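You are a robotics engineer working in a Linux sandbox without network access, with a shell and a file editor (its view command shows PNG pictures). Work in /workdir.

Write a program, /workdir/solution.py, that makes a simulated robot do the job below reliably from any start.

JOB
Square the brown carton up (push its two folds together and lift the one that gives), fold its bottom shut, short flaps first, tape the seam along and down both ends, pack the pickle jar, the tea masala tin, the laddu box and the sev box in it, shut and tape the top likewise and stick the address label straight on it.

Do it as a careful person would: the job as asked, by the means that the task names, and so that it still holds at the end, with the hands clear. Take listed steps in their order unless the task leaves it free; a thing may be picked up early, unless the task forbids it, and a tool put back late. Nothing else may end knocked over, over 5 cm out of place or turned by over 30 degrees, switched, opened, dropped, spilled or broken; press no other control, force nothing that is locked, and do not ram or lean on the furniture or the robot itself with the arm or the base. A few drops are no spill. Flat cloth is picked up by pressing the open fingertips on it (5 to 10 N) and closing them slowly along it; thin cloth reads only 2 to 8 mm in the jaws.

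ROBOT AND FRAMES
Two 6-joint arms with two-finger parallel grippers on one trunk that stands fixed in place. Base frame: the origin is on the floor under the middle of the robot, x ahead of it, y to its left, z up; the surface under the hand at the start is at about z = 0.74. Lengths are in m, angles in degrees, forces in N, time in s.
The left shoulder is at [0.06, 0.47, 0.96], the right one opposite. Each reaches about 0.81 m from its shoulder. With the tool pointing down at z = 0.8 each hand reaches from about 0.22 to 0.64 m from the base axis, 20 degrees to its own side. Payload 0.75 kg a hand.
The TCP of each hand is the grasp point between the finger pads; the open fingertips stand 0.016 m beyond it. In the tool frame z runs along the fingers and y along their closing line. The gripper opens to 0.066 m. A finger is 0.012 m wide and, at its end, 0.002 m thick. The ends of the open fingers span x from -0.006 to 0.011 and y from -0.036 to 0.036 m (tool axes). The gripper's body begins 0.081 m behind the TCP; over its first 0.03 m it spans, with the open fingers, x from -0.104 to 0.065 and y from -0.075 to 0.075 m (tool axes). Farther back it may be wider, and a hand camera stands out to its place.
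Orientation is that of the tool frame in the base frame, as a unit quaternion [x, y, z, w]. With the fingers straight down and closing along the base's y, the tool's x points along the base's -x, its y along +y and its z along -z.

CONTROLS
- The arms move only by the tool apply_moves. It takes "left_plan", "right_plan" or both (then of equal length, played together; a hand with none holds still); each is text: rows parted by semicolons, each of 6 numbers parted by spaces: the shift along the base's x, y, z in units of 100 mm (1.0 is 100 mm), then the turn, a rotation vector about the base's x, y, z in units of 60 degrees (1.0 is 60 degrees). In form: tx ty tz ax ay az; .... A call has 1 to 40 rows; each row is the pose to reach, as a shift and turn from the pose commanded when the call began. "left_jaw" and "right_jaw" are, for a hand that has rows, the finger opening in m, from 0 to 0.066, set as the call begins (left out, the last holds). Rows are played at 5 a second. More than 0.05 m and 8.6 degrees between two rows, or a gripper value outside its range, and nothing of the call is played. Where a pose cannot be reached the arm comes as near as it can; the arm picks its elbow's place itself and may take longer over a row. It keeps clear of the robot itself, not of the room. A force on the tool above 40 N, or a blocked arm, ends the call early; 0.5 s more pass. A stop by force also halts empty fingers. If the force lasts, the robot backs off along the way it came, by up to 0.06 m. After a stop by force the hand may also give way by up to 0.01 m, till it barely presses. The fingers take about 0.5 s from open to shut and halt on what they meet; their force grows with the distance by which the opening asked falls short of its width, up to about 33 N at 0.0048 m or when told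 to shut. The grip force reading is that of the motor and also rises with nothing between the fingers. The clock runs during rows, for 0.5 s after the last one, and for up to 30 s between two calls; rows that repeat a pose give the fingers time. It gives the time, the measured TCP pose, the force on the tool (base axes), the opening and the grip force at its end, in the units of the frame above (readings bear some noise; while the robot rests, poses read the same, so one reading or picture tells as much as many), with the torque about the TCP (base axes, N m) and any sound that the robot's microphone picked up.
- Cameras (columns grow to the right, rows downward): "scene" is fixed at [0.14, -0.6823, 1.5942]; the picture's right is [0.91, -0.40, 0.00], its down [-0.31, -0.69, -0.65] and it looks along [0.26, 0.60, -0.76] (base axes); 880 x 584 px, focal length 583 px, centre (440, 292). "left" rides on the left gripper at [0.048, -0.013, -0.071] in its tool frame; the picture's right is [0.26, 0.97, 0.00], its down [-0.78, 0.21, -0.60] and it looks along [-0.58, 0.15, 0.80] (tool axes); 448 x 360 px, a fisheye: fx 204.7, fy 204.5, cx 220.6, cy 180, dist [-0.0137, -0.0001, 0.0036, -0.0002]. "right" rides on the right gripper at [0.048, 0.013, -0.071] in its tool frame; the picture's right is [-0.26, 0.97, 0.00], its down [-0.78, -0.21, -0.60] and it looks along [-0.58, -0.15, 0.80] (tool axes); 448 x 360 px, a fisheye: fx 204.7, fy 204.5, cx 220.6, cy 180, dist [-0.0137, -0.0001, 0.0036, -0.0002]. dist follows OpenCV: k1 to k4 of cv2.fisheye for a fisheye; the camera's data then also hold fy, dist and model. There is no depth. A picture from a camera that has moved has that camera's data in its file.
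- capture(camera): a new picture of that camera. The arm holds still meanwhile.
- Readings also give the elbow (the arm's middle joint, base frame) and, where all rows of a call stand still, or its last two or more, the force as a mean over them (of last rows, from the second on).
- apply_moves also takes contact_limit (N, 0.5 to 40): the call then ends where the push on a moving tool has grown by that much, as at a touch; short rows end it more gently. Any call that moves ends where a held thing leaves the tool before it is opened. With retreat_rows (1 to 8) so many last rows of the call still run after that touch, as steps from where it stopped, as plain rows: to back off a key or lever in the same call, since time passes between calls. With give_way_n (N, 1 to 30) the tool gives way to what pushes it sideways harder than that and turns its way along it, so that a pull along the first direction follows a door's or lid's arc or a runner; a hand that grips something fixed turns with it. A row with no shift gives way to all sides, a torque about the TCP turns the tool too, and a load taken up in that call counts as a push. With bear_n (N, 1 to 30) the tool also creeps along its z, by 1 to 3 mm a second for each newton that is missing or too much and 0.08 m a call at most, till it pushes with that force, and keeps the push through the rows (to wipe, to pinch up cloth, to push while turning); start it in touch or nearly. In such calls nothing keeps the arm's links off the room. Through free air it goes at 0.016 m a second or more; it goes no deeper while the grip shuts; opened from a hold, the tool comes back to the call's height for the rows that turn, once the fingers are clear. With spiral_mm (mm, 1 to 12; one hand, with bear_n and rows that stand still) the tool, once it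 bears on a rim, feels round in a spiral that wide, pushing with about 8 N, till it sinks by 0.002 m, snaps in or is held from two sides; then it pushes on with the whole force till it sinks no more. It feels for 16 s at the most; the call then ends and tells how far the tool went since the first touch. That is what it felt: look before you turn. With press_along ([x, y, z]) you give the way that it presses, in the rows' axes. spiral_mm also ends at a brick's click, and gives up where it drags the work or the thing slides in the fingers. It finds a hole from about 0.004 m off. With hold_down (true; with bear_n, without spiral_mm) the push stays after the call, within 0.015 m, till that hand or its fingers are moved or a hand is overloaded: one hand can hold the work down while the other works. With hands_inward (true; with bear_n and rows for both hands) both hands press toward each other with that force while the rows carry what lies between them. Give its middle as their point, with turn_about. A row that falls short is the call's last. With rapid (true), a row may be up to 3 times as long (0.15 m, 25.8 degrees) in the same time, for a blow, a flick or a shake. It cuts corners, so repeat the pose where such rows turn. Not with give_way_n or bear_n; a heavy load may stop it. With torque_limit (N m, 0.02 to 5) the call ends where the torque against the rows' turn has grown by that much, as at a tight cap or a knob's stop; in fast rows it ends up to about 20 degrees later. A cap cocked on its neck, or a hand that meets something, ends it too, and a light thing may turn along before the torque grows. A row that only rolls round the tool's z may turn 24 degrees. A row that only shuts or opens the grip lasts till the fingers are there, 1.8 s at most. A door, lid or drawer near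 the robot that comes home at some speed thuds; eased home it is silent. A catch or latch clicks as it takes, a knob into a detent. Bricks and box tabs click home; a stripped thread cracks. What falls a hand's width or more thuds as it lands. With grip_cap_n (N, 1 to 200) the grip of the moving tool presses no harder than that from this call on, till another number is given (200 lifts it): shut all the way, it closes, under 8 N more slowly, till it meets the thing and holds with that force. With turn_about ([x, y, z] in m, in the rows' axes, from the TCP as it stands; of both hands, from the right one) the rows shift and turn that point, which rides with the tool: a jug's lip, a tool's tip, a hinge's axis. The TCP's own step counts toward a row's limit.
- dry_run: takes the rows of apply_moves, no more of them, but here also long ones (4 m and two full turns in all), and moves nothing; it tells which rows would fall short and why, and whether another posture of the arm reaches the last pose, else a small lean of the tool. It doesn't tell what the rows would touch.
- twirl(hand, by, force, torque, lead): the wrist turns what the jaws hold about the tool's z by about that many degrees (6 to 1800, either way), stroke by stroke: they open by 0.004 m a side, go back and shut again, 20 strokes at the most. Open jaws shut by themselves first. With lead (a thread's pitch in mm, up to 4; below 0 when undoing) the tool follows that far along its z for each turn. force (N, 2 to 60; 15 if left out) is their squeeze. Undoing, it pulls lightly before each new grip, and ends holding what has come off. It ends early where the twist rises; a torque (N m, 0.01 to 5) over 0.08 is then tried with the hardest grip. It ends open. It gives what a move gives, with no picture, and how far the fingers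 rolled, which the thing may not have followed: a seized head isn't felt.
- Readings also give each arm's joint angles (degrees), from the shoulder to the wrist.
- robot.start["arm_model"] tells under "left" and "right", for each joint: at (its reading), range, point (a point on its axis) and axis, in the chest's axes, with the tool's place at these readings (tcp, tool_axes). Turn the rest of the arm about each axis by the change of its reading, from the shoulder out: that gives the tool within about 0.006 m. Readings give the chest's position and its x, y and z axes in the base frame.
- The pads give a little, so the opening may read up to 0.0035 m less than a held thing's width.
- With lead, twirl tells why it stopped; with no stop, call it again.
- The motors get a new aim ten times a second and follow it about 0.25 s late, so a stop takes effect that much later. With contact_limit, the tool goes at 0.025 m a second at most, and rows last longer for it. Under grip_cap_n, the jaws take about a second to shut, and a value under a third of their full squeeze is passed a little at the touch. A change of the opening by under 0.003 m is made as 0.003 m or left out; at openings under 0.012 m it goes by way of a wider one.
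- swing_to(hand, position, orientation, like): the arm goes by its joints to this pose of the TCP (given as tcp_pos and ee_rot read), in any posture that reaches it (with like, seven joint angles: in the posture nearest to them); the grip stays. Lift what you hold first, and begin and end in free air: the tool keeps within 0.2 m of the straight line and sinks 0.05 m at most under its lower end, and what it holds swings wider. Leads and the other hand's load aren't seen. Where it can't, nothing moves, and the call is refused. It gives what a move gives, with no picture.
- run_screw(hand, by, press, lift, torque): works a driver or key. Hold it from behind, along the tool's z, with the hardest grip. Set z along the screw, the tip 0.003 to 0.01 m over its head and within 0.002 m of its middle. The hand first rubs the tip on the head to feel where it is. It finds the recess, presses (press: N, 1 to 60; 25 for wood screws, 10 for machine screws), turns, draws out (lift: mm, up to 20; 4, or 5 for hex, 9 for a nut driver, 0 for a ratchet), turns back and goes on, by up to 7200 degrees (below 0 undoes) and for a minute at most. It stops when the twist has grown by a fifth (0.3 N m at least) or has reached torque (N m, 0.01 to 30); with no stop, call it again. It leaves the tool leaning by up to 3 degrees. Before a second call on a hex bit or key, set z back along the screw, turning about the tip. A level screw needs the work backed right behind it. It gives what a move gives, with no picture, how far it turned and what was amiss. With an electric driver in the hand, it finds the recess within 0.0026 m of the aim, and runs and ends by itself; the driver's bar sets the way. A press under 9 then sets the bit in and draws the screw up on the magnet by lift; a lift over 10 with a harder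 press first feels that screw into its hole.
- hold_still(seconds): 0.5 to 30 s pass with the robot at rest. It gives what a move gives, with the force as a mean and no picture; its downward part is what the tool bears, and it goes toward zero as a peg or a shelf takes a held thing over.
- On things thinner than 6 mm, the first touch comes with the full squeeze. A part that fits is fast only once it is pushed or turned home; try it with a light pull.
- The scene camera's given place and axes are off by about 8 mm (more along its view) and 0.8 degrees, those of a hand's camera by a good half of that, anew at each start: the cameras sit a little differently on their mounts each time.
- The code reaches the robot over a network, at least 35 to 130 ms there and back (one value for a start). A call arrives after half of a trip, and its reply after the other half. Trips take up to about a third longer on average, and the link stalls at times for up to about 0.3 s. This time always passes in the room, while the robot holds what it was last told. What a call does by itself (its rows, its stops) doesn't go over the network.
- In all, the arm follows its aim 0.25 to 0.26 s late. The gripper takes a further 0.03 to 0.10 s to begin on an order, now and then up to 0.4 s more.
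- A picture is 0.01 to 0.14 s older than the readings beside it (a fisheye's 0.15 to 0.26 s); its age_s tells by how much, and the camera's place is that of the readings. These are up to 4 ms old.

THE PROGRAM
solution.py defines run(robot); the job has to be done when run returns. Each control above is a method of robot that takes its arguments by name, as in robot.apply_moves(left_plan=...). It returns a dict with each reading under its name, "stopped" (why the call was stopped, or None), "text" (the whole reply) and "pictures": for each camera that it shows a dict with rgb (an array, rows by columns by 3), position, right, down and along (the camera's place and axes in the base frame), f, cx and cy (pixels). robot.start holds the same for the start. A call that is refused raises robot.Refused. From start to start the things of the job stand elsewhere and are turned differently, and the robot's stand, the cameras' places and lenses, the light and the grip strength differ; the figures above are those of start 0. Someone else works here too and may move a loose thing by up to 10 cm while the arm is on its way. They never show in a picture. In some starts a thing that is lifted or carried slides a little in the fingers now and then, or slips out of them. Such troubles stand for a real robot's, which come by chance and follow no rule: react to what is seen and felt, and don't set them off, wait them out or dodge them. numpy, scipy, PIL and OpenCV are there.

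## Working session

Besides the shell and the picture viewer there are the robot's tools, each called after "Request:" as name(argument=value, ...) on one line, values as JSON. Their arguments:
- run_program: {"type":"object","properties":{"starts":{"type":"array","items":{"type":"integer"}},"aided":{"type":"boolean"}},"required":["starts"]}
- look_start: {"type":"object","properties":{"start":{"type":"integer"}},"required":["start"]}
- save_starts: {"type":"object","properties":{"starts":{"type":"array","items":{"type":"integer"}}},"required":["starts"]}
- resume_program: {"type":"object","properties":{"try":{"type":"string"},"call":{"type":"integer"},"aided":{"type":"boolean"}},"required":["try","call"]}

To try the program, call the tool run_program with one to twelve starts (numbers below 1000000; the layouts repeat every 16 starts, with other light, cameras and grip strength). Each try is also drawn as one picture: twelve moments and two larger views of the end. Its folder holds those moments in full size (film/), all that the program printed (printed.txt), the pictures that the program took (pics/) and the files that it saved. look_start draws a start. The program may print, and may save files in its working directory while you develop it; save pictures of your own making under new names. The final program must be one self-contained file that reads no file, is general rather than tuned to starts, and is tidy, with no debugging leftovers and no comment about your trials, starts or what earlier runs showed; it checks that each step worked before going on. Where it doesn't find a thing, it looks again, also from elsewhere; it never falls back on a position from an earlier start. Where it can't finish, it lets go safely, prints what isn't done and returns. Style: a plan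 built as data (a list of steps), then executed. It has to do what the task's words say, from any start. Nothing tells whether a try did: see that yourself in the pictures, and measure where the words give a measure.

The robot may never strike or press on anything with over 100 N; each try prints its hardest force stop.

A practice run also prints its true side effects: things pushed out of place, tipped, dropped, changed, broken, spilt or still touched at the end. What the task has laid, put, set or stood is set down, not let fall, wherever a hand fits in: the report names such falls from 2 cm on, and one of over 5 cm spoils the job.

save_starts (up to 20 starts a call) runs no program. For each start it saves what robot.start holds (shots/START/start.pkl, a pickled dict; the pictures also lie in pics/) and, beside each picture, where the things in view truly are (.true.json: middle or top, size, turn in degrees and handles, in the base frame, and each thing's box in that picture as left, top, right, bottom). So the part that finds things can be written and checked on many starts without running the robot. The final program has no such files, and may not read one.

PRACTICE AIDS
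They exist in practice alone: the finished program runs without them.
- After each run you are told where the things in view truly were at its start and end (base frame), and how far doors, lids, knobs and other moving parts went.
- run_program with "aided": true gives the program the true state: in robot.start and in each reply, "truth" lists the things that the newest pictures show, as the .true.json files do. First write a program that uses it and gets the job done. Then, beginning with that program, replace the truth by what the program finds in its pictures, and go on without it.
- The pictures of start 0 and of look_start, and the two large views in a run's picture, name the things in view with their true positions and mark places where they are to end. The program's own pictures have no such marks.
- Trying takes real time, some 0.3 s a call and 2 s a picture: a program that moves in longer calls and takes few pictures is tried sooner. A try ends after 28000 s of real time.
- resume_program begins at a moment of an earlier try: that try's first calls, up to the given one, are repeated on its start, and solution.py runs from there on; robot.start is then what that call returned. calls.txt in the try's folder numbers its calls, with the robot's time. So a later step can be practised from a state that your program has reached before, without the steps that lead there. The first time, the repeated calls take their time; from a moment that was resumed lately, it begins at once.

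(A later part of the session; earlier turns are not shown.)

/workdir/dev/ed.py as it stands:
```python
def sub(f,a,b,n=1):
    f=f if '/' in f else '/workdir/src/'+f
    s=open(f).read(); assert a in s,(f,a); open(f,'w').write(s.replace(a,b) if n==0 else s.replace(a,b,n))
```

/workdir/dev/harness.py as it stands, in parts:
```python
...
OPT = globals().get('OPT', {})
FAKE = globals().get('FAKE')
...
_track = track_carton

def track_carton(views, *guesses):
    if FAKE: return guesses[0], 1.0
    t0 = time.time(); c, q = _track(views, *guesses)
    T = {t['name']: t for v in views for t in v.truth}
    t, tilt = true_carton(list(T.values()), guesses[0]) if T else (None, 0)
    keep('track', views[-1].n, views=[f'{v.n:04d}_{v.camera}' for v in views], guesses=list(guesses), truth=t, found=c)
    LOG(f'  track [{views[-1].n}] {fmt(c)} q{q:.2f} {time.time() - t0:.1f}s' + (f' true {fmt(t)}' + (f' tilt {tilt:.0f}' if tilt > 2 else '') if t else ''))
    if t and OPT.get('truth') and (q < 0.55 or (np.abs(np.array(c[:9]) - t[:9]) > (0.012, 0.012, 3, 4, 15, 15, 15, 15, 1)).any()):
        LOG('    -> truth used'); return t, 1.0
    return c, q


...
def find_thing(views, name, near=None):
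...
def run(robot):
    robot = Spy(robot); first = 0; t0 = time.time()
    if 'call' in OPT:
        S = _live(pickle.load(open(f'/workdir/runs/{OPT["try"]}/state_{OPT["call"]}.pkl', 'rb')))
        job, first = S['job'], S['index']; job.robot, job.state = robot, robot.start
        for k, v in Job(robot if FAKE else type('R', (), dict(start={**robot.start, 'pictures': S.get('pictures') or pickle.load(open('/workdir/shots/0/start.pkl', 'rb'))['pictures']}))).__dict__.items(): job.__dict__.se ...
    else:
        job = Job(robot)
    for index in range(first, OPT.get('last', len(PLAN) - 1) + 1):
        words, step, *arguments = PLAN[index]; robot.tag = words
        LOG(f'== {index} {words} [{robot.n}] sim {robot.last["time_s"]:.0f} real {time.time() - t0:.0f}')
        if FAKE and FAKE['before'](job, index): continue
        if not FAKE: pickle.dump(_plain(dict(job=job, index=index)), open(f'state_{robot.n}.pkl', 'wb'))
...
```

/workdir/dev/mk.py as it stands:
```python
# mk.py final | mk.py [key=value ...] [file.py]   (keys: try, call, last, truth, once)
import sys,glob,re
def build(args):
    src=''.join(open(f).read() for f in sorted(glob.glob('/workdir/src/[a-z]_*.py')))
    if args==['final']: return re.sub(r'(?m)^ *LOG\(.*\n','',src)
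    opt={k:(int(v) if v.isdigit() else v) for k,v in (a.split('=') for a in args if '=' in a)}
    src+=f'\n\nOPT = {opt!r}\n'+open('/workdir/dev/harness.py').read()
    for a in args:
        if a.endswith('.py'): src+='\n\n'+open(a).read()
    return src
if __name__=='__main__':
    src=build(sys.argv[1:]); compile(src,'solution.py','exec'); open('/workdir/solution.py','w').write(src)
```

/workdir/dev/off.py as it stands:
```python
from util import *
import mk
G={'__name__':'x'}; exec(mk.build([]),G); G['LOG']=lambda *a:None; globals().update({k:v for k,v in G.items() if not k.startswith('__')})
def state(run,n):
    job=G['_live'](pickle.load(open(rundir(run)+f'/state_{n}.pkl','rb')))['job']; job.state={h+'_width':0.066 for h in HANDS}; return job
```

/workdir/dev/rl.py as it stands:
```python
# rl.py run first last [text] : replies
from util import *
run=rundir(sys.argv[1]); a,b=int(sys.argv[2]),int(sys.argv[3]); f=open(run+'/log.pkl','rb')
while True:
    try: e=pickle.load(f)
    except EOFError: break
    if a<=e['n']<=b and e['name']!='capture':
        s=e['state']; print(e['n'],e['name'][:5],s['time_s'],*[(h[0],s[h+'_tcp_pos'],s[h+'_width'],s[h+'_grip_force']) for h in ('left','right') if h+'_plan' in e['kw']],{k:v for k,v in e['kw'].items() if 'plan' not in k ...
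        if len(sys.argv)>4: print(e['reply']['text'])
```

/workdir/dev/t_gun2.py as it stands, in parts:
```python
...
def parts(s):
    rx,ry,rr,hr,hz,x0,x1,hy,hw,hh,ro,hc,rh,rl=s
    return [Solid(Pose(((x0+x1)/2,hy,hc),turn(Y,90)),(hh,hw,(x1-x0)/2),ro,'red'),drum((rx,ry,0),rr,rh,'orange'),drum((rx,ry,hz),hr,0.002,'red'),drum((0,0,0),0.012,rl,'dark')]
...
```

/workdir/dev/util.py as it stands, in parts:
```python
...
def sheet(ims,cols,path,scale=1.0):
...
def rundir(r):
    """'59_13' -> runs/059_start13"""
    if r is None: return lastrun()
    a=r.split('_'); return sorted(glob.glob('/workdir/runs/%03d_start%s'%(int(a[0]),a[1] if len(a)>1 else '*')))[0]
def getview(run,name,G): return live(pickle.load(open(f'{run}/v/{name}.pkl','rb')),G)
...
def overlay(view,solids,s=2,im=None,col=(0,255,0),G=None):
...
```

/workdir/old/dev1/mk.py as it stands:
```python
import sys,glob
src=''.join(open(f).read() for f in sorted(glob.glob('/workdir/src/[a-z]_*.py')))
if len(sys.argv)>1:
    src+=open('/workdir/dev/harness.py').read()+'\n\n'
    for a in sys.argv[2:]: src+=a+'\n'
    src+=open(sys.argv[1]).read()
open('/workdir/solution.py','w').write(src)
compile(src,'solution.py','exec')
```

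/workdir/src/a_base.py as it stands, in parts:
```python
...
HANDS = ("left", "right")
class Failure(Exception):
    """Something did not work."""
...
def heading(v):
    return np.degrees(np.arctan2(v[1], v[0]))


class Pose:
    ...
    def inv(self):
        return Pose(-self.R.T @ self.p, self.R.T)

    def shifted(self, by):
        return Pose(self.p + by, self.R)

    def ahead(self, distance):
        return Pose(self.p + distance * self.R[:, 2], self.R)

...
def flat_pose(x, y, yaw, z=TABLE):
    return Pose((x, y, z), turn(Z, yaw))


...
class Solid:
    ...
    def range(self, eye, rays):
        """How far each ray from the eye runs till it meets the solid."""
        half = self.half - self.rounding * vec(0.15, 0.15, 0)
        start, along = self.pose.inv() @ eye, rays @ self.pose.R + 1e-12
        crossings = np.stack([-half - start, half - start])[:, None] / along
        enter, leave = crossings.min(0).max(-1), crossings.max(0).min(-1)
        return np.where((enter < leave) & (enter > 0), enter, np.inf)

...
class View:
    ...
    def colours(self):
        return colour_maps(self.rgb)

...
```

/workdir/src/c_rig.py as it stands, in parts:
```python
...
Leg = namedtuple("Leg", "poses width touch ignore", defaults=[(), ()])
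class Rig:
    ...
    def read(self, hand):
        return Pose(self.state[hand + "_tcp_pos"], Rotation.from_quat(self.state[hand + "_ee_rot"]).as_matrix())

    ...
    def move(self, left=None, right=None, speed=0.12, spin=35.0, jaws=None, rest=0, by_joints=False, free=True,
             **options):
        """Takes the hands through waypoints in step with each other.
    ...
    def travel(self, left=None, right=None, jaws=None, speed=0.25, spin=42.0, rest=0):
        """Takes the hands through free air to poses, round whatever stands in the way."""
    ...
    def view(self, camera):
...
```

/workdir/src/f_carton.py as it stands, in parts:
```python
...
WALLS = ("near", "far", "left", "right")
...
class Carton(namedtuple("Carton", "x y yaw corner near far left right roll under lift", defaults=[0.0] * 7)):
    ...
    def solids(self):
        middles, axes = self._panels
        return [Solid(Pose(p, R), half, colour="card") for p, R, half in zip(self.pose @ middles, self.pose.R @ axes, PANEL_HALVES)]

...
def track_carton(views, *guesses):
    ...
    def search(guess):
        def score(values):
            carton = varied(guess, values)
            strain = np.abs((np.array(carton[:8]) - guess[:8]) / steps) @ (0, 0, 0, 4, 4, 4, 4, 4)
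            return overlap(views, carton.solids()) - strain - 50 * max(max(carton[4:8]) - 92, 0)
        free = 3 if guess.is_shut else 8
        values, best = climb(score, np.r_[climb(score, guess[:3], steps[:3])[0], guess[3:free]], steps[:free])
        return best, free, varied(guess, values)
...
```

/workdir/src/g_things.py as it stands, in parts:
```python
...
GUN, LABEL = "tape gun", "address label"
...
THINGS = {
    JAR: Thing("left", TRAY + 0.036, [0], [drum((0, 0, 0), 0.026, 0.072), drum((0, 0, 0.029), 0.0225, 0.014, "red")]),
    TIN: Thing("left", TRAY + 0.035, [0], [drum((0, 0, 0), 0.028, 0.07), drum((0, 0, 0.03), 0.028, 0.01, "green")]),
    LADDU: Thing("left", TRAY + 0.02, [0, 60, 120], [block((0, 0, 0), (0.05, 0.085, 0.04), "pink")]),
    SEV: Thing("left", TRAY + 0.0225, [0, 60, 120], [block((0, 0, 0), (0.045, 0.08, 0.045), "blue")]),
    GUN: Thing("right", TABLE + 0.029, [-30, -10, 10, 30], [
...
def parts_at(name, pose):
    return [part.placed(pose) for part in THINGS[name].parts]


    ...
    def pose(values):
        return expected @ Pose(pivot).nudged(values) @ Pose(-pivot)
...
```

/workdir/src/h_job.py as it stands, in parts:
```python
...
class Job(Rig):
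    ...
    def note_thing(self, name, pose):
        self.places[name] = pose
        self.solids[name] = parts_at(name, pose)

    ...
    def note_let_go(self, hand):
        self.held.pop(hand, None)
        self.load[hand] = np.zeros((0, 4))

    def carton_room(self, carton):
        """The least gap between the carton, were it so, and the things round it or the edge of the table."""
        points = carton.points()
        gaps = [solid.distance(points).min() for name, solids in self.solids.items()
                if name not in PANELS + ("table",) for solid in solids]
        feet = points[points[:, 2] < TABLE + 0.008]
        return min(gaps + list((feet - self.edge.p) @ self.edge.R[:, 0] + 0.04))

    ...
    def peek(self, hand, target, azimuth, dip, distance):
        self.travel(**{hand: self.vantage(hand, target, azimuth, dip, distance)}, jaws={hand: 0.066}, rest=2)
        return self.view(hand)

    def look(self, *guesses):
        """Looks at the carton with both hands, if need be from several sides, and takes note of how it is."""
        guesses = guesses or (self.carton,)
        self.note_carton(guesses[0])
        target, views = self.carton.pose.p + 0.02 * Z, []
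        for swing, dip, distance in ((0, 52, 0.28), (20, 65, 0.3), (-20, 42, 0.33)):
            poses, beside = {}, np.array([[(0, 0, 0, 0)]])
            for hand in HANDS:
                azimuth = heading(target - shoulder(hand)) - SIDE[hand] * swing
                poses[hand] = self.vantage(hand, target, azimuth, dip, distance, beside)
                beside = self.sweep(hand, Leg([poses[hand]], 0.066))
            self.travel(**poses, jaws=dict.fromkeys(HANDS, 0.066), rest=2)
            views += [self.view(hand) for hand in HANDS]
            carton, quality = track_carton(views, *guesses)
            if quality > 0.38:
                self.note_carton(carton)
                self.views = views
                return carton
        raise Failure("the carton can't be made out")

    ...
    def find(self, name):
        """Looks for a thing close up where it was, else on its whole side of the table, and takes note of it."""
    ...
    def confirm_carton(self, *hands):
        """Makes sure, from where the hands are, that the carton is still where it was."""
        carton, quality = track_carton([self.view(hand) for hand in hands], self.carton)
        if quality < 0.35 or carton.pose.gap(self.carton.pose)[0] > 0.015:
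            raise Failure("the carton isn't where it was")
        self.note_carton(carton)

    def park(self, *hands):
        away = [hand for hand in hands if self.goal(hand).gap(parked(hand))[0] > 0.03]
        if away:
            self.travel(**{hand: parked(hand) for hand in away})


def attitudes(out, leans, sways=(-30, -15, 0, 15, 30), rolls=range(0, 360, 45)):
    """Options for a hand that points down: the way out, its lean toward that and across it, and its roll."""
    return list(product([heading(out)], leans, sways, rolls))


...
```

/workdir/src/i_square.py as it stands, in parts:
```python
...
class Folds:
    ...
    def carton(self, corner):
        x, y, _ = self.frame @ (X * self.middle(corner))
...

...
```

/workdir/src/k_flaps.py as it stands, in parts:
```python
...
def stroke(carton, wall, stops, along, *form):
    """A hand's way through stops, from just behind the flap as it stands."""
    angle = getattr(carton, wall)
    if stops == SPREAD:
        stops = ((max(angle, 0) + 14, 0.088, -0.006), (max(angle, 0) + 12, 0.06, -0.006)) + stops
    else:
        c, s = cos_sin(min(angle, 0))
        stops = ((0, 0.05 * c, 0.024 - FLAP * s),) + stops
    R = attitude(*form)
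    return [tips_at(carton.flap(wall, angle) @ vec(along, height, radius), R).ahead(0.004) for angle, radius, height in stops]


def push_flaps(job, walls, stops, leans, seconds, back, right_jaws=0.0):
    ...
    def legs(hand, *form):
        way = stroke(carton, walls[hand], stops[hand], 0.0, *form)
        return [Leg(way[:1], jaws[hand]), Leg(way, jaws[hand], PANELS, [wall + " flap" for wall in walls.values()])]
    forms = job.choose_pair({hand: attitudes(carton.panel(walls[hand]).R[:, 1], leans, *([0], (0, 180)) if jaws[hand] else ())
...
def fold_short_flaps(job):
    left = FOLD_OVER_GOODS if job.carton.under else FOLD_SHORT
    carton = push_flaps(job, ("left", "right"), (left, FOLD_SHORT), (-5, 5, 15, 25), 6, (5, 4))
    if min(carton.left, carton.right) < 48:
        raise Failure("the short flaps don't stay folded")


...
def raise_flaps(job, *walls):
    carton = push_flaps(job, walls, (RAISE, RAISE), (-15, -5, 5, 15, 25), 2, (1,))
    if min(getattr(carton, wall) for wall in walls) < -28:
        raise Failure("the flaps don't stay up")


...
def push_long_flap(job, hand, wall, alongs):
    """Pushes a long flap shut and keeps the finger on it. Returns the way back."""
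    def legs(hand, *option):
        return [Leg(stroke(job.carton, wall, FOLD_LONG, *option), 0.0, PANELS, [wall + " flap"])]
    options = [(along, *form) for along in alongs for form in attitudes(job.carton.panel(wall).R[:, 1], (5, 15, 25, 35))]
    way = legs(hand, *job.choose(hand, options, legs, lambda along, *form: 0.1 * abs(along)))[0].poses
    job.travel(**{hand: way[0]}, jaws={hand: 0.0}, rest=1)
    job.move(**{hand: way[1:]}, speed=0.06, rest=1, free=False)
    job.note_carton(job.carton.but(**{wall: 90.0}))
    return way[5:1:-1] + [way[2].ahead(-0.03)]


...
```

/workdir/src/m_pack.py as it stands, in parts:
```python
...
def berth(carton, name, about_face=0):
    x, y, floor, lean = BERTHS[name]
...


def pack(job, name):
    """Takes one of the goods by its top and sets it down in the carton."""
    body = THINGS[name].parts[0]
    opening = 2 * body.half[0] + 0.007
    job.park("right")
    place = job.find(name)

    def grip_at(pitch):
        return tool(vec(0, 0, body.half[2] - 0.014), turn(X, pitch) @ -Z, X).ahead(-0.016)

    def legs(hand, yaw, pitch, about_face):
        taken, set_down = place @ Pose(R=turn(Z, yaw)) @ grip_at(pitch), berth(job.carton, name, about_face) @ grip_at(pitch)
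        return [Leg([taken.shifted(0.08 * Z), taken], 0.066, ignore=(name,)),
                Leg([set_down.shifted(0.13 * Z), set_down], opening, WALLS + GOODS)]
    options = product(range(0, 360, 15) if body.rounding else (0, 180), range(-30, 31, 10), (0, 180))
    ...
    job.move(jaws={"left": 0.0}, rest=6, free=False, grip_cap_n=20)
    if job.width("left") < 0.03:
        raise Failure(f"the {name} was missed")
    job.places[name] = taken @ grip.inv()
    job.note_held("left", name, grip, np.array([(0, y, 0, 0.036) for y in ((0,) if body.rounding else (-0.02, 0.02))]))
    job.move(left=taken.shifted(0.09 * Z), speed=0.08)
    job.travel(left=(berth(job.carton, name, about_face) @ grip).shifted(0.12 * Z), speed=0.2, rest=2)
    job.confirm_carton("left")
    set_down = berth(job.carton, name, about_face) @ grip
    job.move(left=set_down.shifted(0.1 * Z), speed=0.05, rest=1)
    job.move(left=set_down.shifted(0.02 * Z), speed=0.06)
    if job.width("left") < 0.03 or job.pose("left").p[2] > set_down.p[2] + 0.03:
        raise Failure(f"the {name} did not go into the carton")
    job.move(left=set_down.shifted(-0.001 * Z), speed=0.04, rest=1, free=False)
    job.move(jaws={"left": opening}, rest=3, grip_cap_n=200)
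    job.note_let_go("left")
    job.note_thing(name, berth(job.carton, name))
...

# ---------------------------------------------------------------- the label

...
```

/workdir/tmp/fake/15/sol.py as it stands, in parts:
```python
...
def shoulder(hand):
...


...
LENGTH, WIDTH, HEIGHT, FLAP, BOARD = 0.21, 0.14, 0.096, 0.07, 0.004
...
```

```bash
cd /workdir/dev; python3 - <<'E'
from ed import sub
sub('f_carton.py','''def track_carton(views, *guesses):
    """The carton as the pictures show it, starting from the likeliest of the guesses, and how well it fits."""''','''def track_carton(views, guesses, rigid=False):
    """The carton as the pictures show it, starting from the likeliest of the guesses, and how well it fits."""''')
sub('f_carton.py',"free = 3 if guess.is_shut else 8","free = 3 if rigid or guess.is_shut else 8")
sub('h_job.py',"track_carton(views, *guesses)","track_carton(views, guesses)")
sub('h_job.py',"track_carton([self.view(hand) for hand in hands], self.carton)","track_carton([self.view(hand) for hand in hands], [self.carton], rigid=True)")
sub('./harness.py','''def track_carton(views, *guesses):
    if FAKE: return guesses[0], 1.0
    t0 = time.time(); c, q = _track(views, *guesses)''','''def track_carton(views, guesses, rigid=False):
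    if FAKE: return guesses[0], 1.0
    t0 = time.time(); c, q = _track(views, guesses, rigid)''')
sub('./harness.py',"guesses=list(guesses), truth=t","guesses=list(guesses), rigid=rigid, truth=t")
E
grep -n "track_carton" ../src/*.py t_*.py; cd ..; python3 dev/mk.py try=071_start1 call=273 once=1
```

```text
../src/f_carton.py:80:def track_carton(views, guesses, rigid=False):
../src/h_job.py:72:            carton, quality = track_carton(views, guesses)
../src/h_job.py:112:        carton, quality = track_carton([self.view(hand) for hand in hands], [self.carton], rigid=True)
t_track.py:12:        t0=time.time(); K,q=track_carton(c['views'],*gs)
```

Request:
resume_program(try="071_start1", call=273, aided=true)

```text
start 1: the program ran to its end; ended at 604 s after 8 calls; force stops 0; side effects: none; picture: runs/072_start1/film.png
truly, at the start (base frame, m): brown carton middle [0.427, 0.05, 0.742], turned -91.0 degrees; pickle jar middle [0.53, 0.464, 0.78], turned -54.0 degrees; brown carton inside top [0.384, 0.051, 0.813], turned -91.0 degrees; tea masala tin middle [0.576, 0.379, 0.779], turned -68.0 degrees; laddu box middle [0.44, 0.415, 0.764], turned -59.0 degrees; sev box middle [0.486, 0.33, 0.766], turned -59.0 degrees; address label middle [0.382, -0.46, 0.815], turned -82.0 degrees; brown carton back bottom flap middle [0.34, -0.088, 0.751], turned to 0.0 degrees (shut 90.0, open 0.0); brown carton front bottom flap middle [0.343, 0.052, 0.742], turned to 0.0 degrees (shut 90.0, open 0.0); brown carton back wall middle [0.424, -0.09, 0.751], turned to 178.0 degrees (shut 90.0, open 0.0); brown carton left bottom flap middle [0.347, 0.087, 0.748], turned to 0.0 degrees (shut 90.0, open 0.0); brown carton left wall middle [0.427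, 0.085, 0.748], turned to 2.0 degrees (shut 90.0, open 0.0); brown carton back top flap middle [0.508, -0.091, 0.751], turned to 0.0 degrees (shut 90.0, open 0.0); brown carton front top flap middle [0.51, 0.049, 0.742], turned to 0.0 degrees (shut 90.0, open 0.0); brown carton left top flap middle [0.507, 0.084, 0.748], turned to 0.0 degrees (shut 90.0, open 0.0); yellow tray middle [0.505, 0.395, 0.746], turned -62.0 degrees
truly, at the end (base frame, m): brown carton middle [0.452, 0.0, 0.79], turned -91.0 degrees; pickle jar middle [0.413, 0.069, 0.783], turned 20.0 degrees; brown carton inside top [0.38, 0.0, 0.748], turned -91.0 degrees; tea masala tin middle [0.344, 0.07, 0.782], turned 15.0 degrees; laddu box middle [0.376, -0.079, 0.767], turned 90.0 degrees; sev box middle [0.487, 0.333, 0.766], turned -58.0 degrees; address label middle [0.382, -0.46, 0.815], turned -82.0 degrees; brown carton right top flap middle [0.379, -0.133, 0.858], turned to -47.3 degrees (shut 90.0, open 0.0); brown carton left top flap middle [0.381, 0.132, 0.86], turned to -43.5 degrees (shut 90.0, open 0.0); brown carton back top flap middle [0.298, 0.001, 0.872], turned to -17.1 degrees (shut 90.0, open 0.0); brown carton right wall middle [0.379, -0.106, 0.79], turned to 90.0 degrees (shut 90.0, open 0.0); brown carton left wall middle [0.381, 0.107, 0.79], turned to 90.0 degrees (shut 90.0, open 0.0); brown carton front top flap middle [0.477, -0.001, 0.863], turned to -44.7 degrees (shut 90.0, open 0.0); brown carton back wall middle [0.308, 0.001, 0.79], turned to 90.0 degrees (shut 90.0, open 0.0); brown carton right bottom flap middle [0.379, -0.071, 0.745], turned to 89.8 degrees (shut 90.0, open 0.0); brown carton left bottom flap middle [0.38, 0.072, 0.745], turned to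 89.7 degrees (shut 90.0, open 0.0)
truly, parts that move: brown carton back bottom flap turns from 90 (shut) to 0 (open) degrees: 0 at the start, 0 to 90.1 on the way, 90 at the end; brown carton front bottom flap turns from 90 (shut) to 0 (open) degrees: 0 at the start, 0 to 90.2 on the way, 90.1 at the end; brown carton back wall turns from 90 (shut) to 0 (open) degrees: 178 at the start, 90 to 178 on the way, 90 at the end; brown carton left bottom flap turns from 90 (shut) to 0 (open) degrees: 0 at the start, 0 to 89.8 on the way, 89.7 at the end; brown carton left wall turns from 90 (shut) to 0 (open) degrees: 2 at the start, 2 to 90 on the way, 90 at the end; brown carton back top flap turns from 90 (shut) to 0 (open) degrees: 0 at the start, -43.8 to 0 on the way, -17.1 at the end; brown carton front top flap turns from 90 (shut) to 0 (open) degrees: 0 at the start, -85.2 to 0 on the way, -44.7 at the end; brown carton left top flap turns from 90 (shut) to 0 (open) degrees: 0 at the start, -43.7 to 0 on the way, -43.5 at the end
```

```bash
cd /workdir; V=vantage W=220 dev/lg 72 | tail -90
```

```text
# 072_start1
== 17 raise the long flaps [273] sim 588 real 0
  choose push_flaps 0.004 [((0.004), ((0.2780164052917511), -5, 30, 270), '<5 L0@0 ball6 far flap>'), ((0.0174), ((-179.72198359470826), 25, 0, 270), '')]
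   mv 274 ('l', [-2, 5, -26, -2, 2, -1], [-7, 6, 5]) ('r', [2, 0, -3, 0, 1, 1], [0, 1, 1])
   mv 275 ('l', [-4, -4, -5, 1, 0, -1], [6, -4, -1]) ('r', [-6, 2, 0, 0, 1, 0], [-3, -5, 1])
   mv 277 ('l', [-2, -3, -5, 1, 0, -1], [4, -4, 1]) ('r', [-2, 3, 1, 1, 0, 0], [0, -1, -3])
   mv 278 ('l', [-1, 0, 4, 1, -1, 1], [3, -4, 1]) ('r', [0, -2, -3, -1, 0, -1], [0, 1, 2])
  track [280] (380 6 -90.0 th89.8 n-16 f-45 l-43 r-46 R0) q0.73 0.5s true (380 1 -90.5 th90.0 n-17 f-45 l-44 r-47 R0)
!! [280] attempt 0 Failure("the flaps don't stay up") [('raise_flaps', 1592)]
STOPPED at 17 raise the long flaps
```

View /workdir/runs/072_start1/film.png

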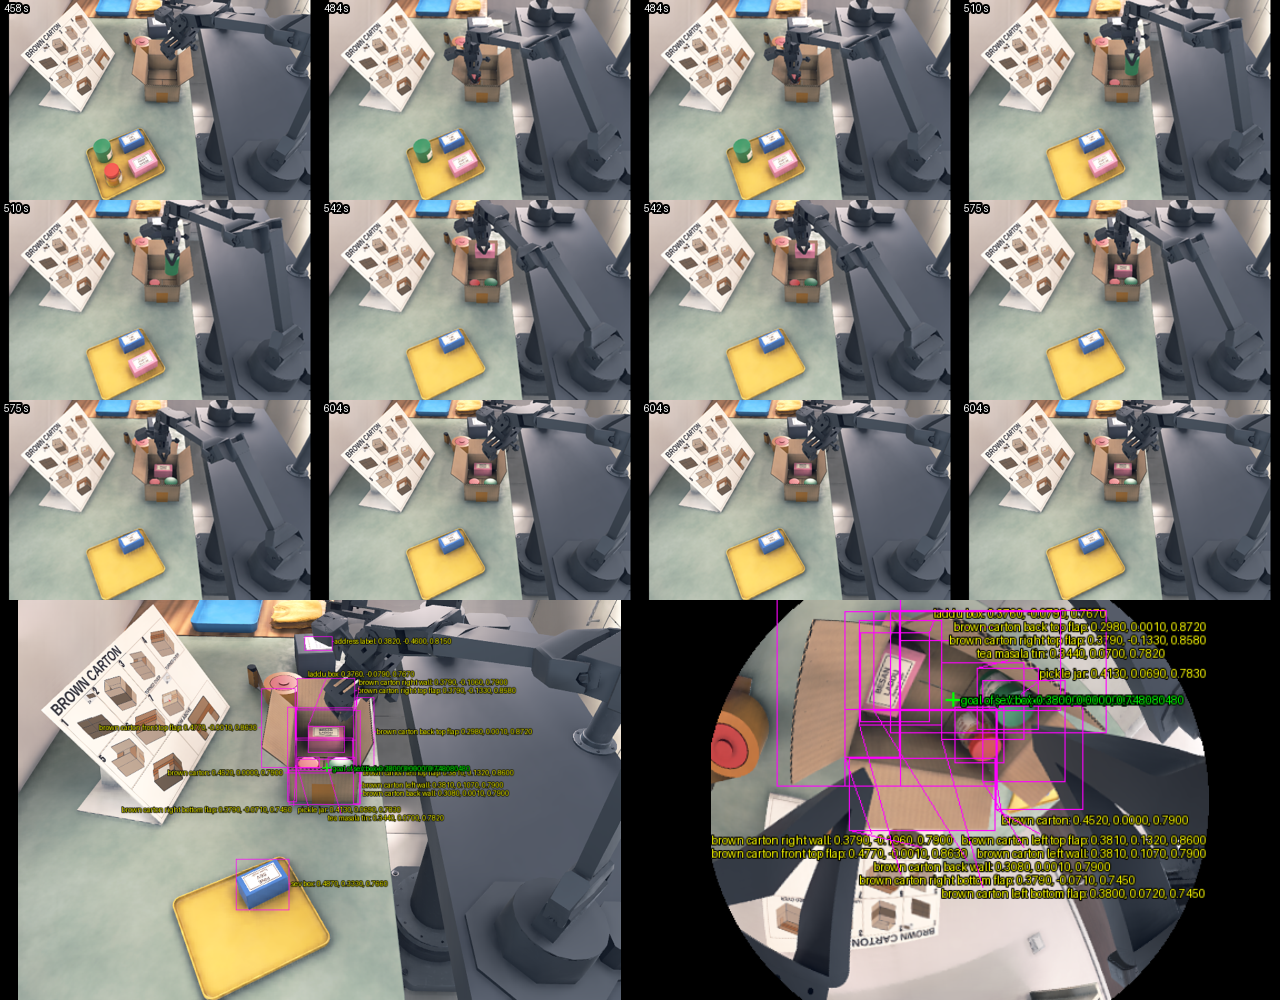

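```bash
cd /workdir; python3 dev/rl.py 71_1 257 268 | cut -c1-250; grep -E "^(25[5-9]|26[0-9]|27[0-9]) " runs/071_start1/calls.txt | tr '\n' ';'; echo; grep -E "^(25[5-9]|26[0-9]|27[0-9]) " runs/072_start1/calls.txt | tr '\n' ';'; cat runs/072_start1/printed.txt | head
```

```text
257 apply 560.8 ('l', [0.4893, 0.3284, 0.8456], 0.0655, 0.1) {'left_jaw': 0.066} 
259 apply 562.4 ('l', [0.4786, 0.327, 0.8108], 0.0655, 0.1) {} 
260 apply 563.9 ('l', [0.4811, 0.3274, 0.7855], 0.0655, 0.0) {} 
261 apply 566.5 ('l', [0.4833, 0.3273, 0.7854], 0.0435, 17.8) {'grip_cap_n': 20, 'left_jaw': 0.0} 
262 apply 568.3 ('l', [0.4875, 0.3256, 0.8764], 0.0437, 18.2) {} 
263 apply 574.5 ('l', [0.3764, -0.0158, 0.9077], 0.0437, 18.1) {} 
265 apply 576.2 ('l', [0.375, -0.0141, 0.8938], 0.0437, 18.1) {} 
266 apply 578.2 ('l', [0.3742, -0.0096, 0.8138], 0.0437, 18.6) {} 
267 apply 579.6 ('l', [0.3747, -0.0159, 0.7941], 0.0437, 17.9) {} 
268 apply 581.2 ('l', [0.3756, -0.017, 0.7944], 0.0517, 0.0) {'grip_cap_n': 200, 'left_jaw': 0.052} 
255 555.2 s apply_moves;256 555.3 s capture;257 560.8 s apply_moves;258 560.9 s capture;259 562.4 s apply_moves;260 563.9 s apply_moves;261 566.5 s apply_moves;262 568.3 s apply_moves;263 574.5 s apply_moves;264 574.6 s capture;265 576.2 s apply_moves;266 578.2 s apply_moves;267 579.6 s apply_moves;268 581.2 s apply_moves;269 584.1 s apply_moves;270 584.2 s capture;271 587.6 s apply_moves;272 587.7 s capture;273 587.9 s capture;
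255 555.5 s apply_moves;256 555.6 s capture;257 561.1 s apply_moves;258 561.2 s capture;259 562.7 s apply_moves;260 564.2 s apply_moves;261 566.8 s apply_moves;262 568.9 s apply_moves;263 575.1 s apply_moves;264 575.2 s capture;265 576.7 s apply_moves;266 578.7 s apply_moves;267 580.1 s apply_moves;268 581.9 s apply_moves;269 584.8 s apply_moves;270 584.9 s capture;271 588.3 s apply_moves;272 588.4 s capture;273 588.5 s capture;274 592.8 s apply_moves;275 595.0 s apply_moves;276 597.7 s hold_still;277 598.9 s apply_moves;278 602.8 s apply_moves;279 602.9 s capture;
```

```bash
cd /workdir/dev; cat > /tmp/e.py <<'E'
import sys; sys.path.insert(0,'/workdir/dev')
from ed import sub
sub('k_flaps.py','''        stops = ((0, 0.05 * c, 0.024 - FLAP * s),) + stops
''','''        stops = ((0, FLAP * c + 0.02, 0.024 - FLAP * s), (0, 0.05 * c, 0.024 - FLAP * s)) + stops
''')
sub('k_flaps.py',"(-5, 5, 15, 25), 6, (5, 4))","(-5, 5, 15, 25), 6, (6, 5))")
sub('k_flaps.py',"(-15, -5, 5, 15, 25), 2, (1,))","(-15, -5, 5, 15, 25), 2, (2,))")
sub('k_flaps.py',"return way[5:1:-1] + [way[2].ahead(-0.03)]","return way[6:2:-1] + [way[3].ahead(-0.03)]")
sub('k_flaps.py',"return [Leg(way[:1], jaws[hand]), Leg(way,","return [Leg(way[:2], jaws[hand], ignore=()), Leg(way,")
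sub('k_flaps.py',"Leg(way[:2], jaws[hand], ignore=())","Leg(way[:1], jaws[hand])")
sub('h_job.py',"sways=(-30, -15, 0, 15, 30)","sways=range(-45, 46, 15)")
sub('h_job.py',"self.travel(**poses, jaws=dict.fromkeys(HANDS, 0.066), rest=2)","self.travel(**poses, jaws=self.open_jaws(*HANDS), rest=2)")
sub('h_job.py',"jaws={hand: 0.066}, rest=2)\n        return self.view(hand)","jaws=self.open_jaws(hand), rest=2)\n        return self.view(hand)")
sub('h_job.py','''    def carton_room(self''','''    def open_jaws(self, *hands):
        return {hand: 0.066 for hand in hands if hand not in self.held}

    def carton_room(self''')
sub('m_pack.py','''def pack(job, name):
    """Takes one of the goods by its top and sets it down in the carton."""
    body = THINGS[name].parts[0]
    opening = 2 * body.half[0] + 0.007
    job.park("right")
    place = job.find(name)
''','''def is_packed(job, name):
    return (np.abs(job.carton.pose.inv() @ job.places[name].p)[:2] < (LENGTH / 2, WIDTH / 2)).all()


def set_down(job, place):
    """Lowers what the left hand holds to a place, lets go of it and draws the hand out upward."""
    name, grip = job.held["left"]
    job.move(left=(place @ grip).shifted(0.02 * Z), speed=0.06)
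    if job.pose("left").p[2] > (place @ grip).p[2] + 0.03:
        raise Failure(f"something is in the way of the {name}")
    job.note_thing(name, place)
    job.move(left=(place @ grip).shifted(-0.001 * Z), speed=0.04, rest=1, free=False)
    job.move(jaws={"left": 2 * THINGS[name].parts[0].half[0] + 0.007}, rest=3, grip_cap_n=200)
    job.note_let_go("left")
    clear = (place @ grip).ahead(-0.03)
    job.move(left=[clear, clear.shifted(0.11 * Z)], speed=0.08, rest=2)


def pack(job, name):
    """Takes one of the goods by its top and sets it down in the carton."""
    body = THINGS[name].parts[0]
    job.park("right")
    place = job.find(name)
    if is_packed(job, name):
        return
''')
sub('m_pack.py','''        taken, set_down = place @''','''        taken, packed = place @''')
sub('m_pack.py','''Leg([set_down.shifted(0.13 * Z), set_down], opening, WALLS + GOODS)]''','''Leg([packed.shifted(0.13 * Z), packed], 2 * body.half[0] + 0.007, WALLS + GOODS)]''')
a=open('/workdir/src/m_pack.py').read()
i=a.index('''    set_down = berth(job.carton, name, about_face) @ grip'''); j=a.index('# ---------------------------------------------------------------- the label')
a=a[:i]+'''    packed = berth(job.carton, name, about_face)
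    job.move(left=(packed @ grip).shifted(0.1 * Z), speed=0.05, rest=1)
    set_down(job, packed)
    job.confirm_carton("left")


def check_packing(job):
    """Looks into the carton, and packs what isn't in it after all."""
    for _ in range(3):
        job.look()
        views = [job.peek("left", job.carton.pose.p, heading(job.carton.pose.p - shoulder("left")), 80, 0.25)]
        fits = {name: find_thing(views, name, berth(job.carton, name)) for name in GOODS}
        missing = [name for name, (_, quality) in fits.items() if quality < 0.3]
        if not missing:
            return [job.solids.pop(name, None) for name in GOODS]
        for name in missing:
            pack(job, name)
    raise Failure("not all the goods are in the carton")


'''+a[j:]
open('/workdir/src/m_pack.py','w').write(a)
sub('./harness.py',"job, first = S['job'], S['index'];","job, first = S['job'], OPT.get('first', S['index']);")
E
python3 /tmp/e.py; cd ..; python3 dev/mk.py try=071_start1 call=273 once=1 first=16
```

```text
(no output)
```

Request:
resume_program(try="071_start1", call=273, aided=true)

```text
start 1: the program ran to its end; ended at 877 s after 127 calls; force stops 0; side effects: none; picture: runs/073_start1/film.png
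truly, at the start (base frame, m): brown carton middle [0.427, 0.05, 0.742], turned -91.0 degrees; pickle jar middle [0.53, 0.464, 0.78], turned -54.0 degrees; brown carton inside top [0.384, 0.051, 0.813], turned -91.0 degrees; tea masala tin middle [0.576, 0.379, 0.779], turned -68.0 degrees; laddu box middle [0.44, 0.415, 0.764], turned -59.0 degrees; sev box middle [0.486, 0.33, 0.766], turned -59.0 degrees; address label middle [0.382, -0.46, 0.815], turned -82.0 degrees; brown carton back bottom flap middle [0.34, -0.088, 0.751], turned to 0.0 degrees (shut 90.0, open 0.0); brown carton front bottom flap middle [0.343, 0.052, 0.742], turned to 0.0 degrees (shut 90.0, open 0.0); brown carton back wall middle [0.424, -0.09, 0.751], turned to 178.0 degrees (shut 90.0, open 0.0); brown carton left bottom flap middle [0.347, 0.087, 0.748], turned to 0.0 degrees (shut 90.0, open 0.0); brown carton left wall middle [0.427, 0.085, 0.748], turned to 2.0 degrees (shut 90.0, open 0.0); brown carton back top flap middle [0.508, -0.091, 0.751], turned to 0.0 degrees (shut 90.0, open 0.0); brown carton front top flap middle [0.51, 0.049, 0.742], turned to 0.0 degrees (shut 90.0, open 0.0); brown carton left top flap middle [0.507, 0.084, 0.748], turned to 0.0 degrees (shut 90.0, open 0.0); yellow tray middle [0.505, 0.395, 0.746], turned -62.0 degrees
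truly, at the end (base frame, m): brown carton middle [0.427, -0.011, 0.79], turned -32.0 degrees; address label middle [0.382, -0.46, 0.815], turned -82.0 degrees; label feeder middle [0.408, -0.457, 0.777], turned -82.0 degrees; red tape gun middle [0.454, -0.281, 0.769], turned -10.0 degrees; yellow tray middle [0.505, 0.395, 0.746], turned -62.0 degrees; folded yellow t-shirt middle [0.483, -0.759, 0.77], turned -89.0 degrees; folded yellow t-shirt middle [0.487, -0.755, 0.75], turned -91.0 degrees; brown carton back wall middle [0.351, -0.132, 0.79], turned to 90.0 degrees (shut 90.0, open 0.0); brown carton back top flap middle [0.37, -0.102, 0.838], turned to 90.0 degrees (shut 90.0, open 0.0)
truly, parts that move: brown carton back bottom flap turns from 90 (shut) to 0 (open) degrees: 0 at the start, 0 to 90.1 on the way, 90 at the end; brown carton front bottom flap turns from 90 (shut) to 0 (open) degrees: 0 at the start, 0 to 90.1 on the way, 90 at the end; brown carton back wall turns from 90 (shut) to 0 (open) degrees: 178 at the start, 90 to 178 on the way, 90 at the end; brown carton left bottom flap turns from 90 (shut) to 0 (open) degrees: 0 at the start, 0 to 89.8 on the way, 89.7 at the end; brown carton left wall turns from 90 (shut) to 0 (open) degrees: 2 at the start, 2 to 90 on the way, 90 at the end; brown carton back top flap turns from 90 (shut) to 0 (open) degrees: 0 at the start, -43.7 to 90.3 on the way, 90 at the end; brown carton front top flap turns from 90 (shut) to 0 (open) degrees: 0 at the start, -41.6 to 90.3 on the way, 90.3 at the end; brown carton left top flap turns from 90 (shut) to 0 (open) degrees: 0 at the start, -43.6 to 102.6 on the way, 89.9 at the end
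```

```bash
cd /workdir; V=vantage W=220 dev/lg 73 | tail -120
```

```text
   mv 300 ('l', [4, 0, 4, 0, 0, 0], [-6, 8, -1])
  track [301] (378 5 -89.2 th90.0 n-44 f-42 l-43 r-45 R0) q0.62 0.1s true (378 1 -89.8 th90.0 n-44 f-42 l-44 r-47 R0)
   mv 302 ('l', [2, -2, 2, 2, 1, 1], [2, -2, 0]) ('r', [2, 1, -3, 0, 0, 0], [-2, -3, 0])
  track [304] (379 6 -89.3 th90.0 n-44 f-42 l-43 r-46 R0) q0.75 0.3s true (378 1 -89.8 th90.0 n-44 f-42 l-44 r-47 R0)
   mv 305 ('l', [0, 0, -3, 1, 0, 0], [-5, 6, -2])
  find [306] pickle jar [411.  75.] -13.8 q0.84 0.1s err [-0.  5.] -34.8
  find [306] tea masala tin [341.  74.] -33.0 q0.86 0.1s err [-1.  4.] -49.0
  find [306] laddu box [375. -71.] 91.2 q0.76 0.1s err [-1.  7.] 0.2
  find [306] sev box [384.  -7.] 89.8 q0.65 0.1s err [0. 4.] -1.2
== 17 raise the long flaps [306] sim 642 real 94
  choose push_flaps 0.0193 [((0.0197), ((0.7455138688320215), -15, 30, 315), ''), ((0.0193), ((-179.254486131168), 25, 15, 270), '')]
   mv 307 ('l', [-2, 1, -4, 0, 0, -1], [-5, 5, 0]) ('r', [0, -5, -6, 0, 0, 0], [1, 1, 2])
   mv 308 ('l', [2, 0, 5, 0, -1, 0], [6, -5, -1]) ('r', [-6, 2, 3, 0, 0, 1], [-4, -3, 0])
   mv 310 ('l', [1, 0, 3, 0, 0, 0], [4, -4, 0]) ('r', [-1, 3, 3, 0, 0, 0], [2, 5, 0])
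   mv 311 ('l', [-1, -1, 3, 0, 0, 0], [3, -4, 0]) ('r', [0, 0, 0, 0, 0, -1], [1, 0, 3])
  track [313] (379 7 -89.2 th89.8 n-11 f3 l-42 r-47 R0) q0.68 0.4s true (378 1 -89.8 th90.0 n-12 f2 l-44 r-47 R0)
== 18 raise the short flaps [313] sim 657 real 118
  choose push_flaps 0.0199 [((0.0199), ((90.64119467097258), 5, 0, 225), ''), ((0.0199), ((-89.3588053290274), -5, 0, 135), '')]
   mv 314 ('l', [-1, 0, 3, 0, 0, 0], [-4, 2, 0]) ('r', [0, -2, 2, 0, 0, 0], [-4, -3, -1])
   mv 315 ('l', [2, 2, -1, 0, -1, 0], [-2, 4, 3]) ('r', [1, 1, 1, 0, 0, 0], [-2, -4, 3])
   mv 317 ('l', [3, 2, -2, 0, -1, 0], [0, 0, -2]) ('r', [0, 4, 1, 0, 0, 0], [1, 0, -2])
   mv 318 ('l', [-1, -2, -1, 0, 0, 0], [2, -3, 1]) ('r', [2, -3, -1, 0, 0, -1], [4, 5, 1])
  track [320] (379 6 -89.1 th90.3 n-11 f3 l-2 r-2 R0) q0.56 0.4s true (378 2 -89.8 th90.0 n-12 f2 l-3 r-0 R0)
== 19 bring the carton to the tape gun for its top [320] sim 670 real 140
  station [  0.39  -0.07 -32.  ] 0.0141
  choose carrying 0.0178 [((0.0178), (30, 1, 0), ''), ((0.0189), (0, -1, 0), '')]
   mv 321 ('l', [1, 0, 0, 1, -1, 0], [7, -6, 0]) ('r', [1, -1, -1, -1, -1, 0], [-4, -3, -1])
   mv 322 ('l', [-2, -1, 1, 0, 0, 0], [6, -4, 0]) ('r', [-2, -1, -2, 0, 0, 0], [0, 0, 2])
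   mv 323 ('l', [0, 1, -1, 0, 0, 0], [6, -4, 0]) ('r', [0, 0, -1, 0, 0, 0], [0, 0, 1])
   mv 324 ('l', [-1, 0, 0, 0, 0, 0], [4, -4, 1]) ('r', [0, 0, -1, 0, 0, 0], [-1, 0, 2])
   mv 325 ('l', [0, 3, 0, 2, 0, 0], [1, 2, 8]) ('r', [0, 2, -2, 0, 1, 0], [-7, -4, 0])
   mv 326 ('l', [-1, 2, -2, 2, 0, 0], [0, -1, 1]) ('r', [0, 2, -2, 1, 1, 0], [-2, -2, -1])
   mv 327 ('l', [2, 1, 0, 2, -1, 0], [-1, 1, -2]) ('r', [2, 2, 2, 1, 1, 0], [-1, 0, -2])
   mv 328 ('l', [0, 1, -1, 1, 1, -1], [0, 0, 1]) ('r', [-2, 1, 1, -1, 0, 0], [3, 4, 1])
  track [330] (390 -68 -32.6 th90.2 n-12 f3 l-2 r0 R0) q0.57 0.4s true (388 -73 -33.2 th90.0 n-12 f2 l-3 r-1 R0)
== 20 fold the top's short flaps [330] sim 692 real 174
  choose push_flaps 0.0144 [((0.0198), ((147.63753280590126), 15, 0, 135), ''), ((0.0144), ((-32.36246719409876), 15, -15, 45), '')]
   mv 331 ('l', [0, 0, 2, 0, 1, -1], [-2, 4, -1]) ('r', [2, 0, -5, 0, 0, 0], [-5, -3, -1])
   mv 332 ('l', [1, -2, 6, -1, -1, 0], [3, -4, 6]) ('r', [-5, 4, 7, 1, 0, 0], [-4, 0, 4])
   mv 334 ('l', [-2, -1, -2, 0, 0, 0], [-1, 1, -2]) ('r', [1, 1, 5, 0, 0, 0], [0, 0, -2])
   mv 335 ('l', [2, 0, -1, 1, 0, 1], [0, -1, 2]) ('r', [-1, 0, 2, 0, 0, 1], [4, 2, 0])
  track [337] (390 -68 -32.5 th90.7 n-13 f2 l58 r73 R0) q0.59 0.4s true (388 -73 -33.2 th90.0 n-12 f2 l60 r73 R0)
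== 21 fold the top's long flaps [337] sim 712 real 213
  choose fold_long_flaps 0.0074 [((0.0182), (-45, 1, -0.08), ''), ((0.0074), (24, 0, -1, -0.01), '')]
   mv 338 ('l', [-4, 0, 5, 0, -1, -1], [1, 0, 2]) ('r', [-2, 1, -3, 0, 1, 0], [-4, -4, 0])
   mv 339 ('l', [3, 0, -2, 0, 0, 1], [-2, 4, 1])
   mv 340 ('l', [0, -1, 0, 0, 0, 0], [-3, 5, 1])
   mv 341 ('r', [-6, 2, 3, 1, 0, 0], [-3, 2, 4])
   mv 342 ('l', [2, 2, 0, 0, 1, 0], [1, 6, 1])
   mv 343 ('r', [2, 1, -1, 0, 0, 0], [0, -1, -2])
  choose push_long_flap right 0.0195 (0.0, (-122.48219548818763), 15, 15, 135) 
   mv 344 ('r', [1, 1, 7, 0, -1, 0], [-1, -1, 2])
   mv 345 ('r', [-2, 1, 6, 1, 0, 0], [3, 4, 9])
   mv 346 ('l', [0, 0, -1, 0, 0, -1], [1, -4, -2])
   mv 347 ('l', [-1, 0, 1, 0, 0, 0], [1, -4, 0])
  choose push_long_flap left 0.0188 (0.0, (57.51780451181237), 35, 30, 315) 
   mv 348 ('l', [1, -3, -4, 1, 1, 1], [1, 0, 2])
   mv 349 ('l', [2, 0, 12, -1, 0, 1], [0, -4, 7])
   mv 351 ('l', [0, 1, 2, 0, 0, 0], [3, -4, -1]) ('r', [-2, -4, -2, -1, 0, 0], [0, 0, -2])
   mv 352 ('l', [0, -1, 3, 0, 1, -1], [2, -2, -2]) ('r', [-1, 1, 0, 0, 0, 0], [3, 3, 0])
  track [354] (391 -66 -31.4 th90.2 n49 f50 l79 r71 R0) q0.55 0.3s true (389 -71 -31.8 th90.0 n51 f48 l87 r87 R0)
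== 22 tape the top [354] sim 759 real 313
   mv 355 ('r', [-2, -1, -3, 0, 0, 0], [-4, -1, -1])
  find [356] tape gun [ 593. -346.] -7.7 q0.77 0.2s err [9. 7.] 1.3
   mv 357 ('r', [0, 1, 4, -1, 2, 0], [3, 3, -2])
  find [358] tape gun [ 593. -346.] -7.6 q0.70 0.2s err [10.  7.] 1.4
   mv 359 ('r', [-2, -1, 0, 0, 0, 0], [0, -2, 2])
   mv 360 ('r', [4, 2, 1, 0, -1, 0], [-2, -1, 3])
   mv 361 ('r', [1, -1, 0, 0, 0, 0], [-3, -1, 2])
   mv 362 ('r', [-4, -5, -6, -1, 1, 0], [2, 1, -8])
  held [363] tape gun [-4. -1. -6. -1.  2. -0.] q0.74 true [-12.  -7.  -3.  -0.   0.  -1.]
  grip [ 4.2  0.6 -1.9  0.7 -6.6  0.2] 0.74 0.0218
   mv 364 ('r', [3, 4, -13, -3, 3, -1], [1, 1, -1])
  held [365] tape gun [ 0.  1.  2.  0. -0. -0.] q0.84 true [-5.  5. 13. -0. -2.  0.]
  grip [ 4.  -0.4 -2.8  0.6 -6.3  0.3] 0.84 0.0218
  choose tape_seam left 0.0178 (-0.03, (148.6026425731807), 50, 0, 180) 
   mv 366 ('l', [-1, 3, -4, 1, 0, 0], [1, 1, 2])
   mv 367 ('l', [1, -5, 21, -2, -1, -1], [0, -2, 13])
   mv 368 ('r', [3, 0, 0, 0, 0, 0], [8, 3, -4])
  [369] heard rip, rip
   mv 369 ('r', [0, -2, 3, 0, 0, 0], [-4, -2, -4])
  [370] heard rip, rip
   mv 370 ('r', [2, 1, 19, 1, -2, 1], [4, 3, 3])
  choose tape_seam left 0.0154 (0.0, (58.60264257318068), 55, 0, 180) 
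   mv 371 ('l', [-1, -1, 1, 0, 0, 0], [1, -1, -2])
   mv 372 ('l', [0, 0, -2, 1, 2, 0], [-5, 4, 0])
   mv 373 ('l', [1, -4, 19, -2, 0, 1], [-4, 3, 13])
  [374] heard rip, rip, rip
   mv 374 ('r', [2, 0, 20, 1, -2, 1], [-1, -5, 4])
  [375] heard rip
   mv 375 ('r', [-2, 0, 5, -2, 0, 2], [2, -6, -4])
  [376] heard rip, snap, rip
   mv 376 ('r', [-12, 2, 6, 0, 0, 3], [-7, 5, -2])
  [377] heard rip, snap
   mv 377 ('r', [-2, 0, 6, -1, -1, 1], [1, -6, -4])
   mv 378 ('l', [1, 1, -1, 0, 0, 0], [5, -3, -2])
   mv 379 ('l', [1, -2, 11, 1, 0, -2], [2, -1, 1])
   mv 380 ('r', [-3, 2, 6, -1, -1, 2], [0, 0, -7])
   mv 381 ('r', [-1, -2, 9, 0, 2, 0], [-3, -3, -3])
  held [382] tape gun [  0. -15.  -1.  -2.   0.  -5.] q0.85 true [ -7. -20.   1.   0.  -1.  -5.]
  grip [ 0.4 -1.  -2.2  2.5 -6.8  5. ] 0.85 0.0224
   mv 383 ('r', [-1, 0, 1, 0, 1, 0], [-1, -2, -2])
   mv 384 ('r', [2, 2, 2, 0, -1, 0], [-2, -2, 1])
   mv 385 ('r', [3, 3, 2, 0, -1, 0], [-2, 0, 1])
   mv 386 ('r', [0, 2, 0, 0, 0, 0], [0, 0, -3])
  find [387] tape gun [ 594. -349.] -9.5 q0.70 0.2s err [10.  5.] 0.5
   mv 388 ('l', [0, 0, -6, 0, 0, 0], [-3, 3, 0]) ('r', [4, 0, 2, -1, 2, -1], [-1, 1, -2])
  track [390] (390 -67 -31.0 th90.0 n90 f90 l90 r90 R0) q0.48 0.2s true (389 -72 -32.0 th90.0 n90 f90 l90 r90 R0)
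   mv 391 ('l', [0, 1, 3, 0, 1, -1], [1, -5, -1])
   mv 393 ('r', [-1, -1, -5, 0, 0, -1], [-8, 0, 2])
  tape [0.5  0.52 0.53 0.62 0.57 0.54 0.51 0.52 0.57 0.59 0.59 0.61 0.62 0.63 0.48 0.45 0.46 0.45]
== 23 stick the label on [394] sim 861 real 510
   mv 395 ('l', [0, -3, 4, 1, 0, 0], [4, -1, 1])
   mv 396 ('r', [1, 3, 6, 0, 0, 1], [3, 0, 0])
  find [397] address label [ 387. -455.] 8.7 q0.64 0.1s err [5. 5.] 0.7
  choose stick_label right 0.0164 (60, 30, -1, -0.02, 0) 
   mv 398 ('r', [1, 2, 4, 0, 0, 1], [0, -2, 1])
  find [399] address label [ 355. -528.] 3.5 q0.00 0.1s err [-27. -68.] -4.5
!! [399] attempt 0 Failure("the address label isn't where it was") [('stick_label', 1957), ('confirm', 1182)]
STOPPED at 23 stick the label on
```

```bash
cd /workdir/dev; python3 - <<'E'
from off import *
r=rundir('73_1'); ims=[]
P=flat_pose(0.387,-0.455,8.7,THINGS[LABEL].level)
for n in ('0397_right','0399_right'):
    v=getview(r,n,G); ims.append(overlay(v,parts_at(LABEL,P),1.5,G=G))
    ims.append((np.dstack([v.colours['white'],v.colours['dark'],v.colours['white']])*255).astype(np.uint8))
sheet(ims,2,'/workdir/tmp/a.png')
E
```

```text
(no output)
```

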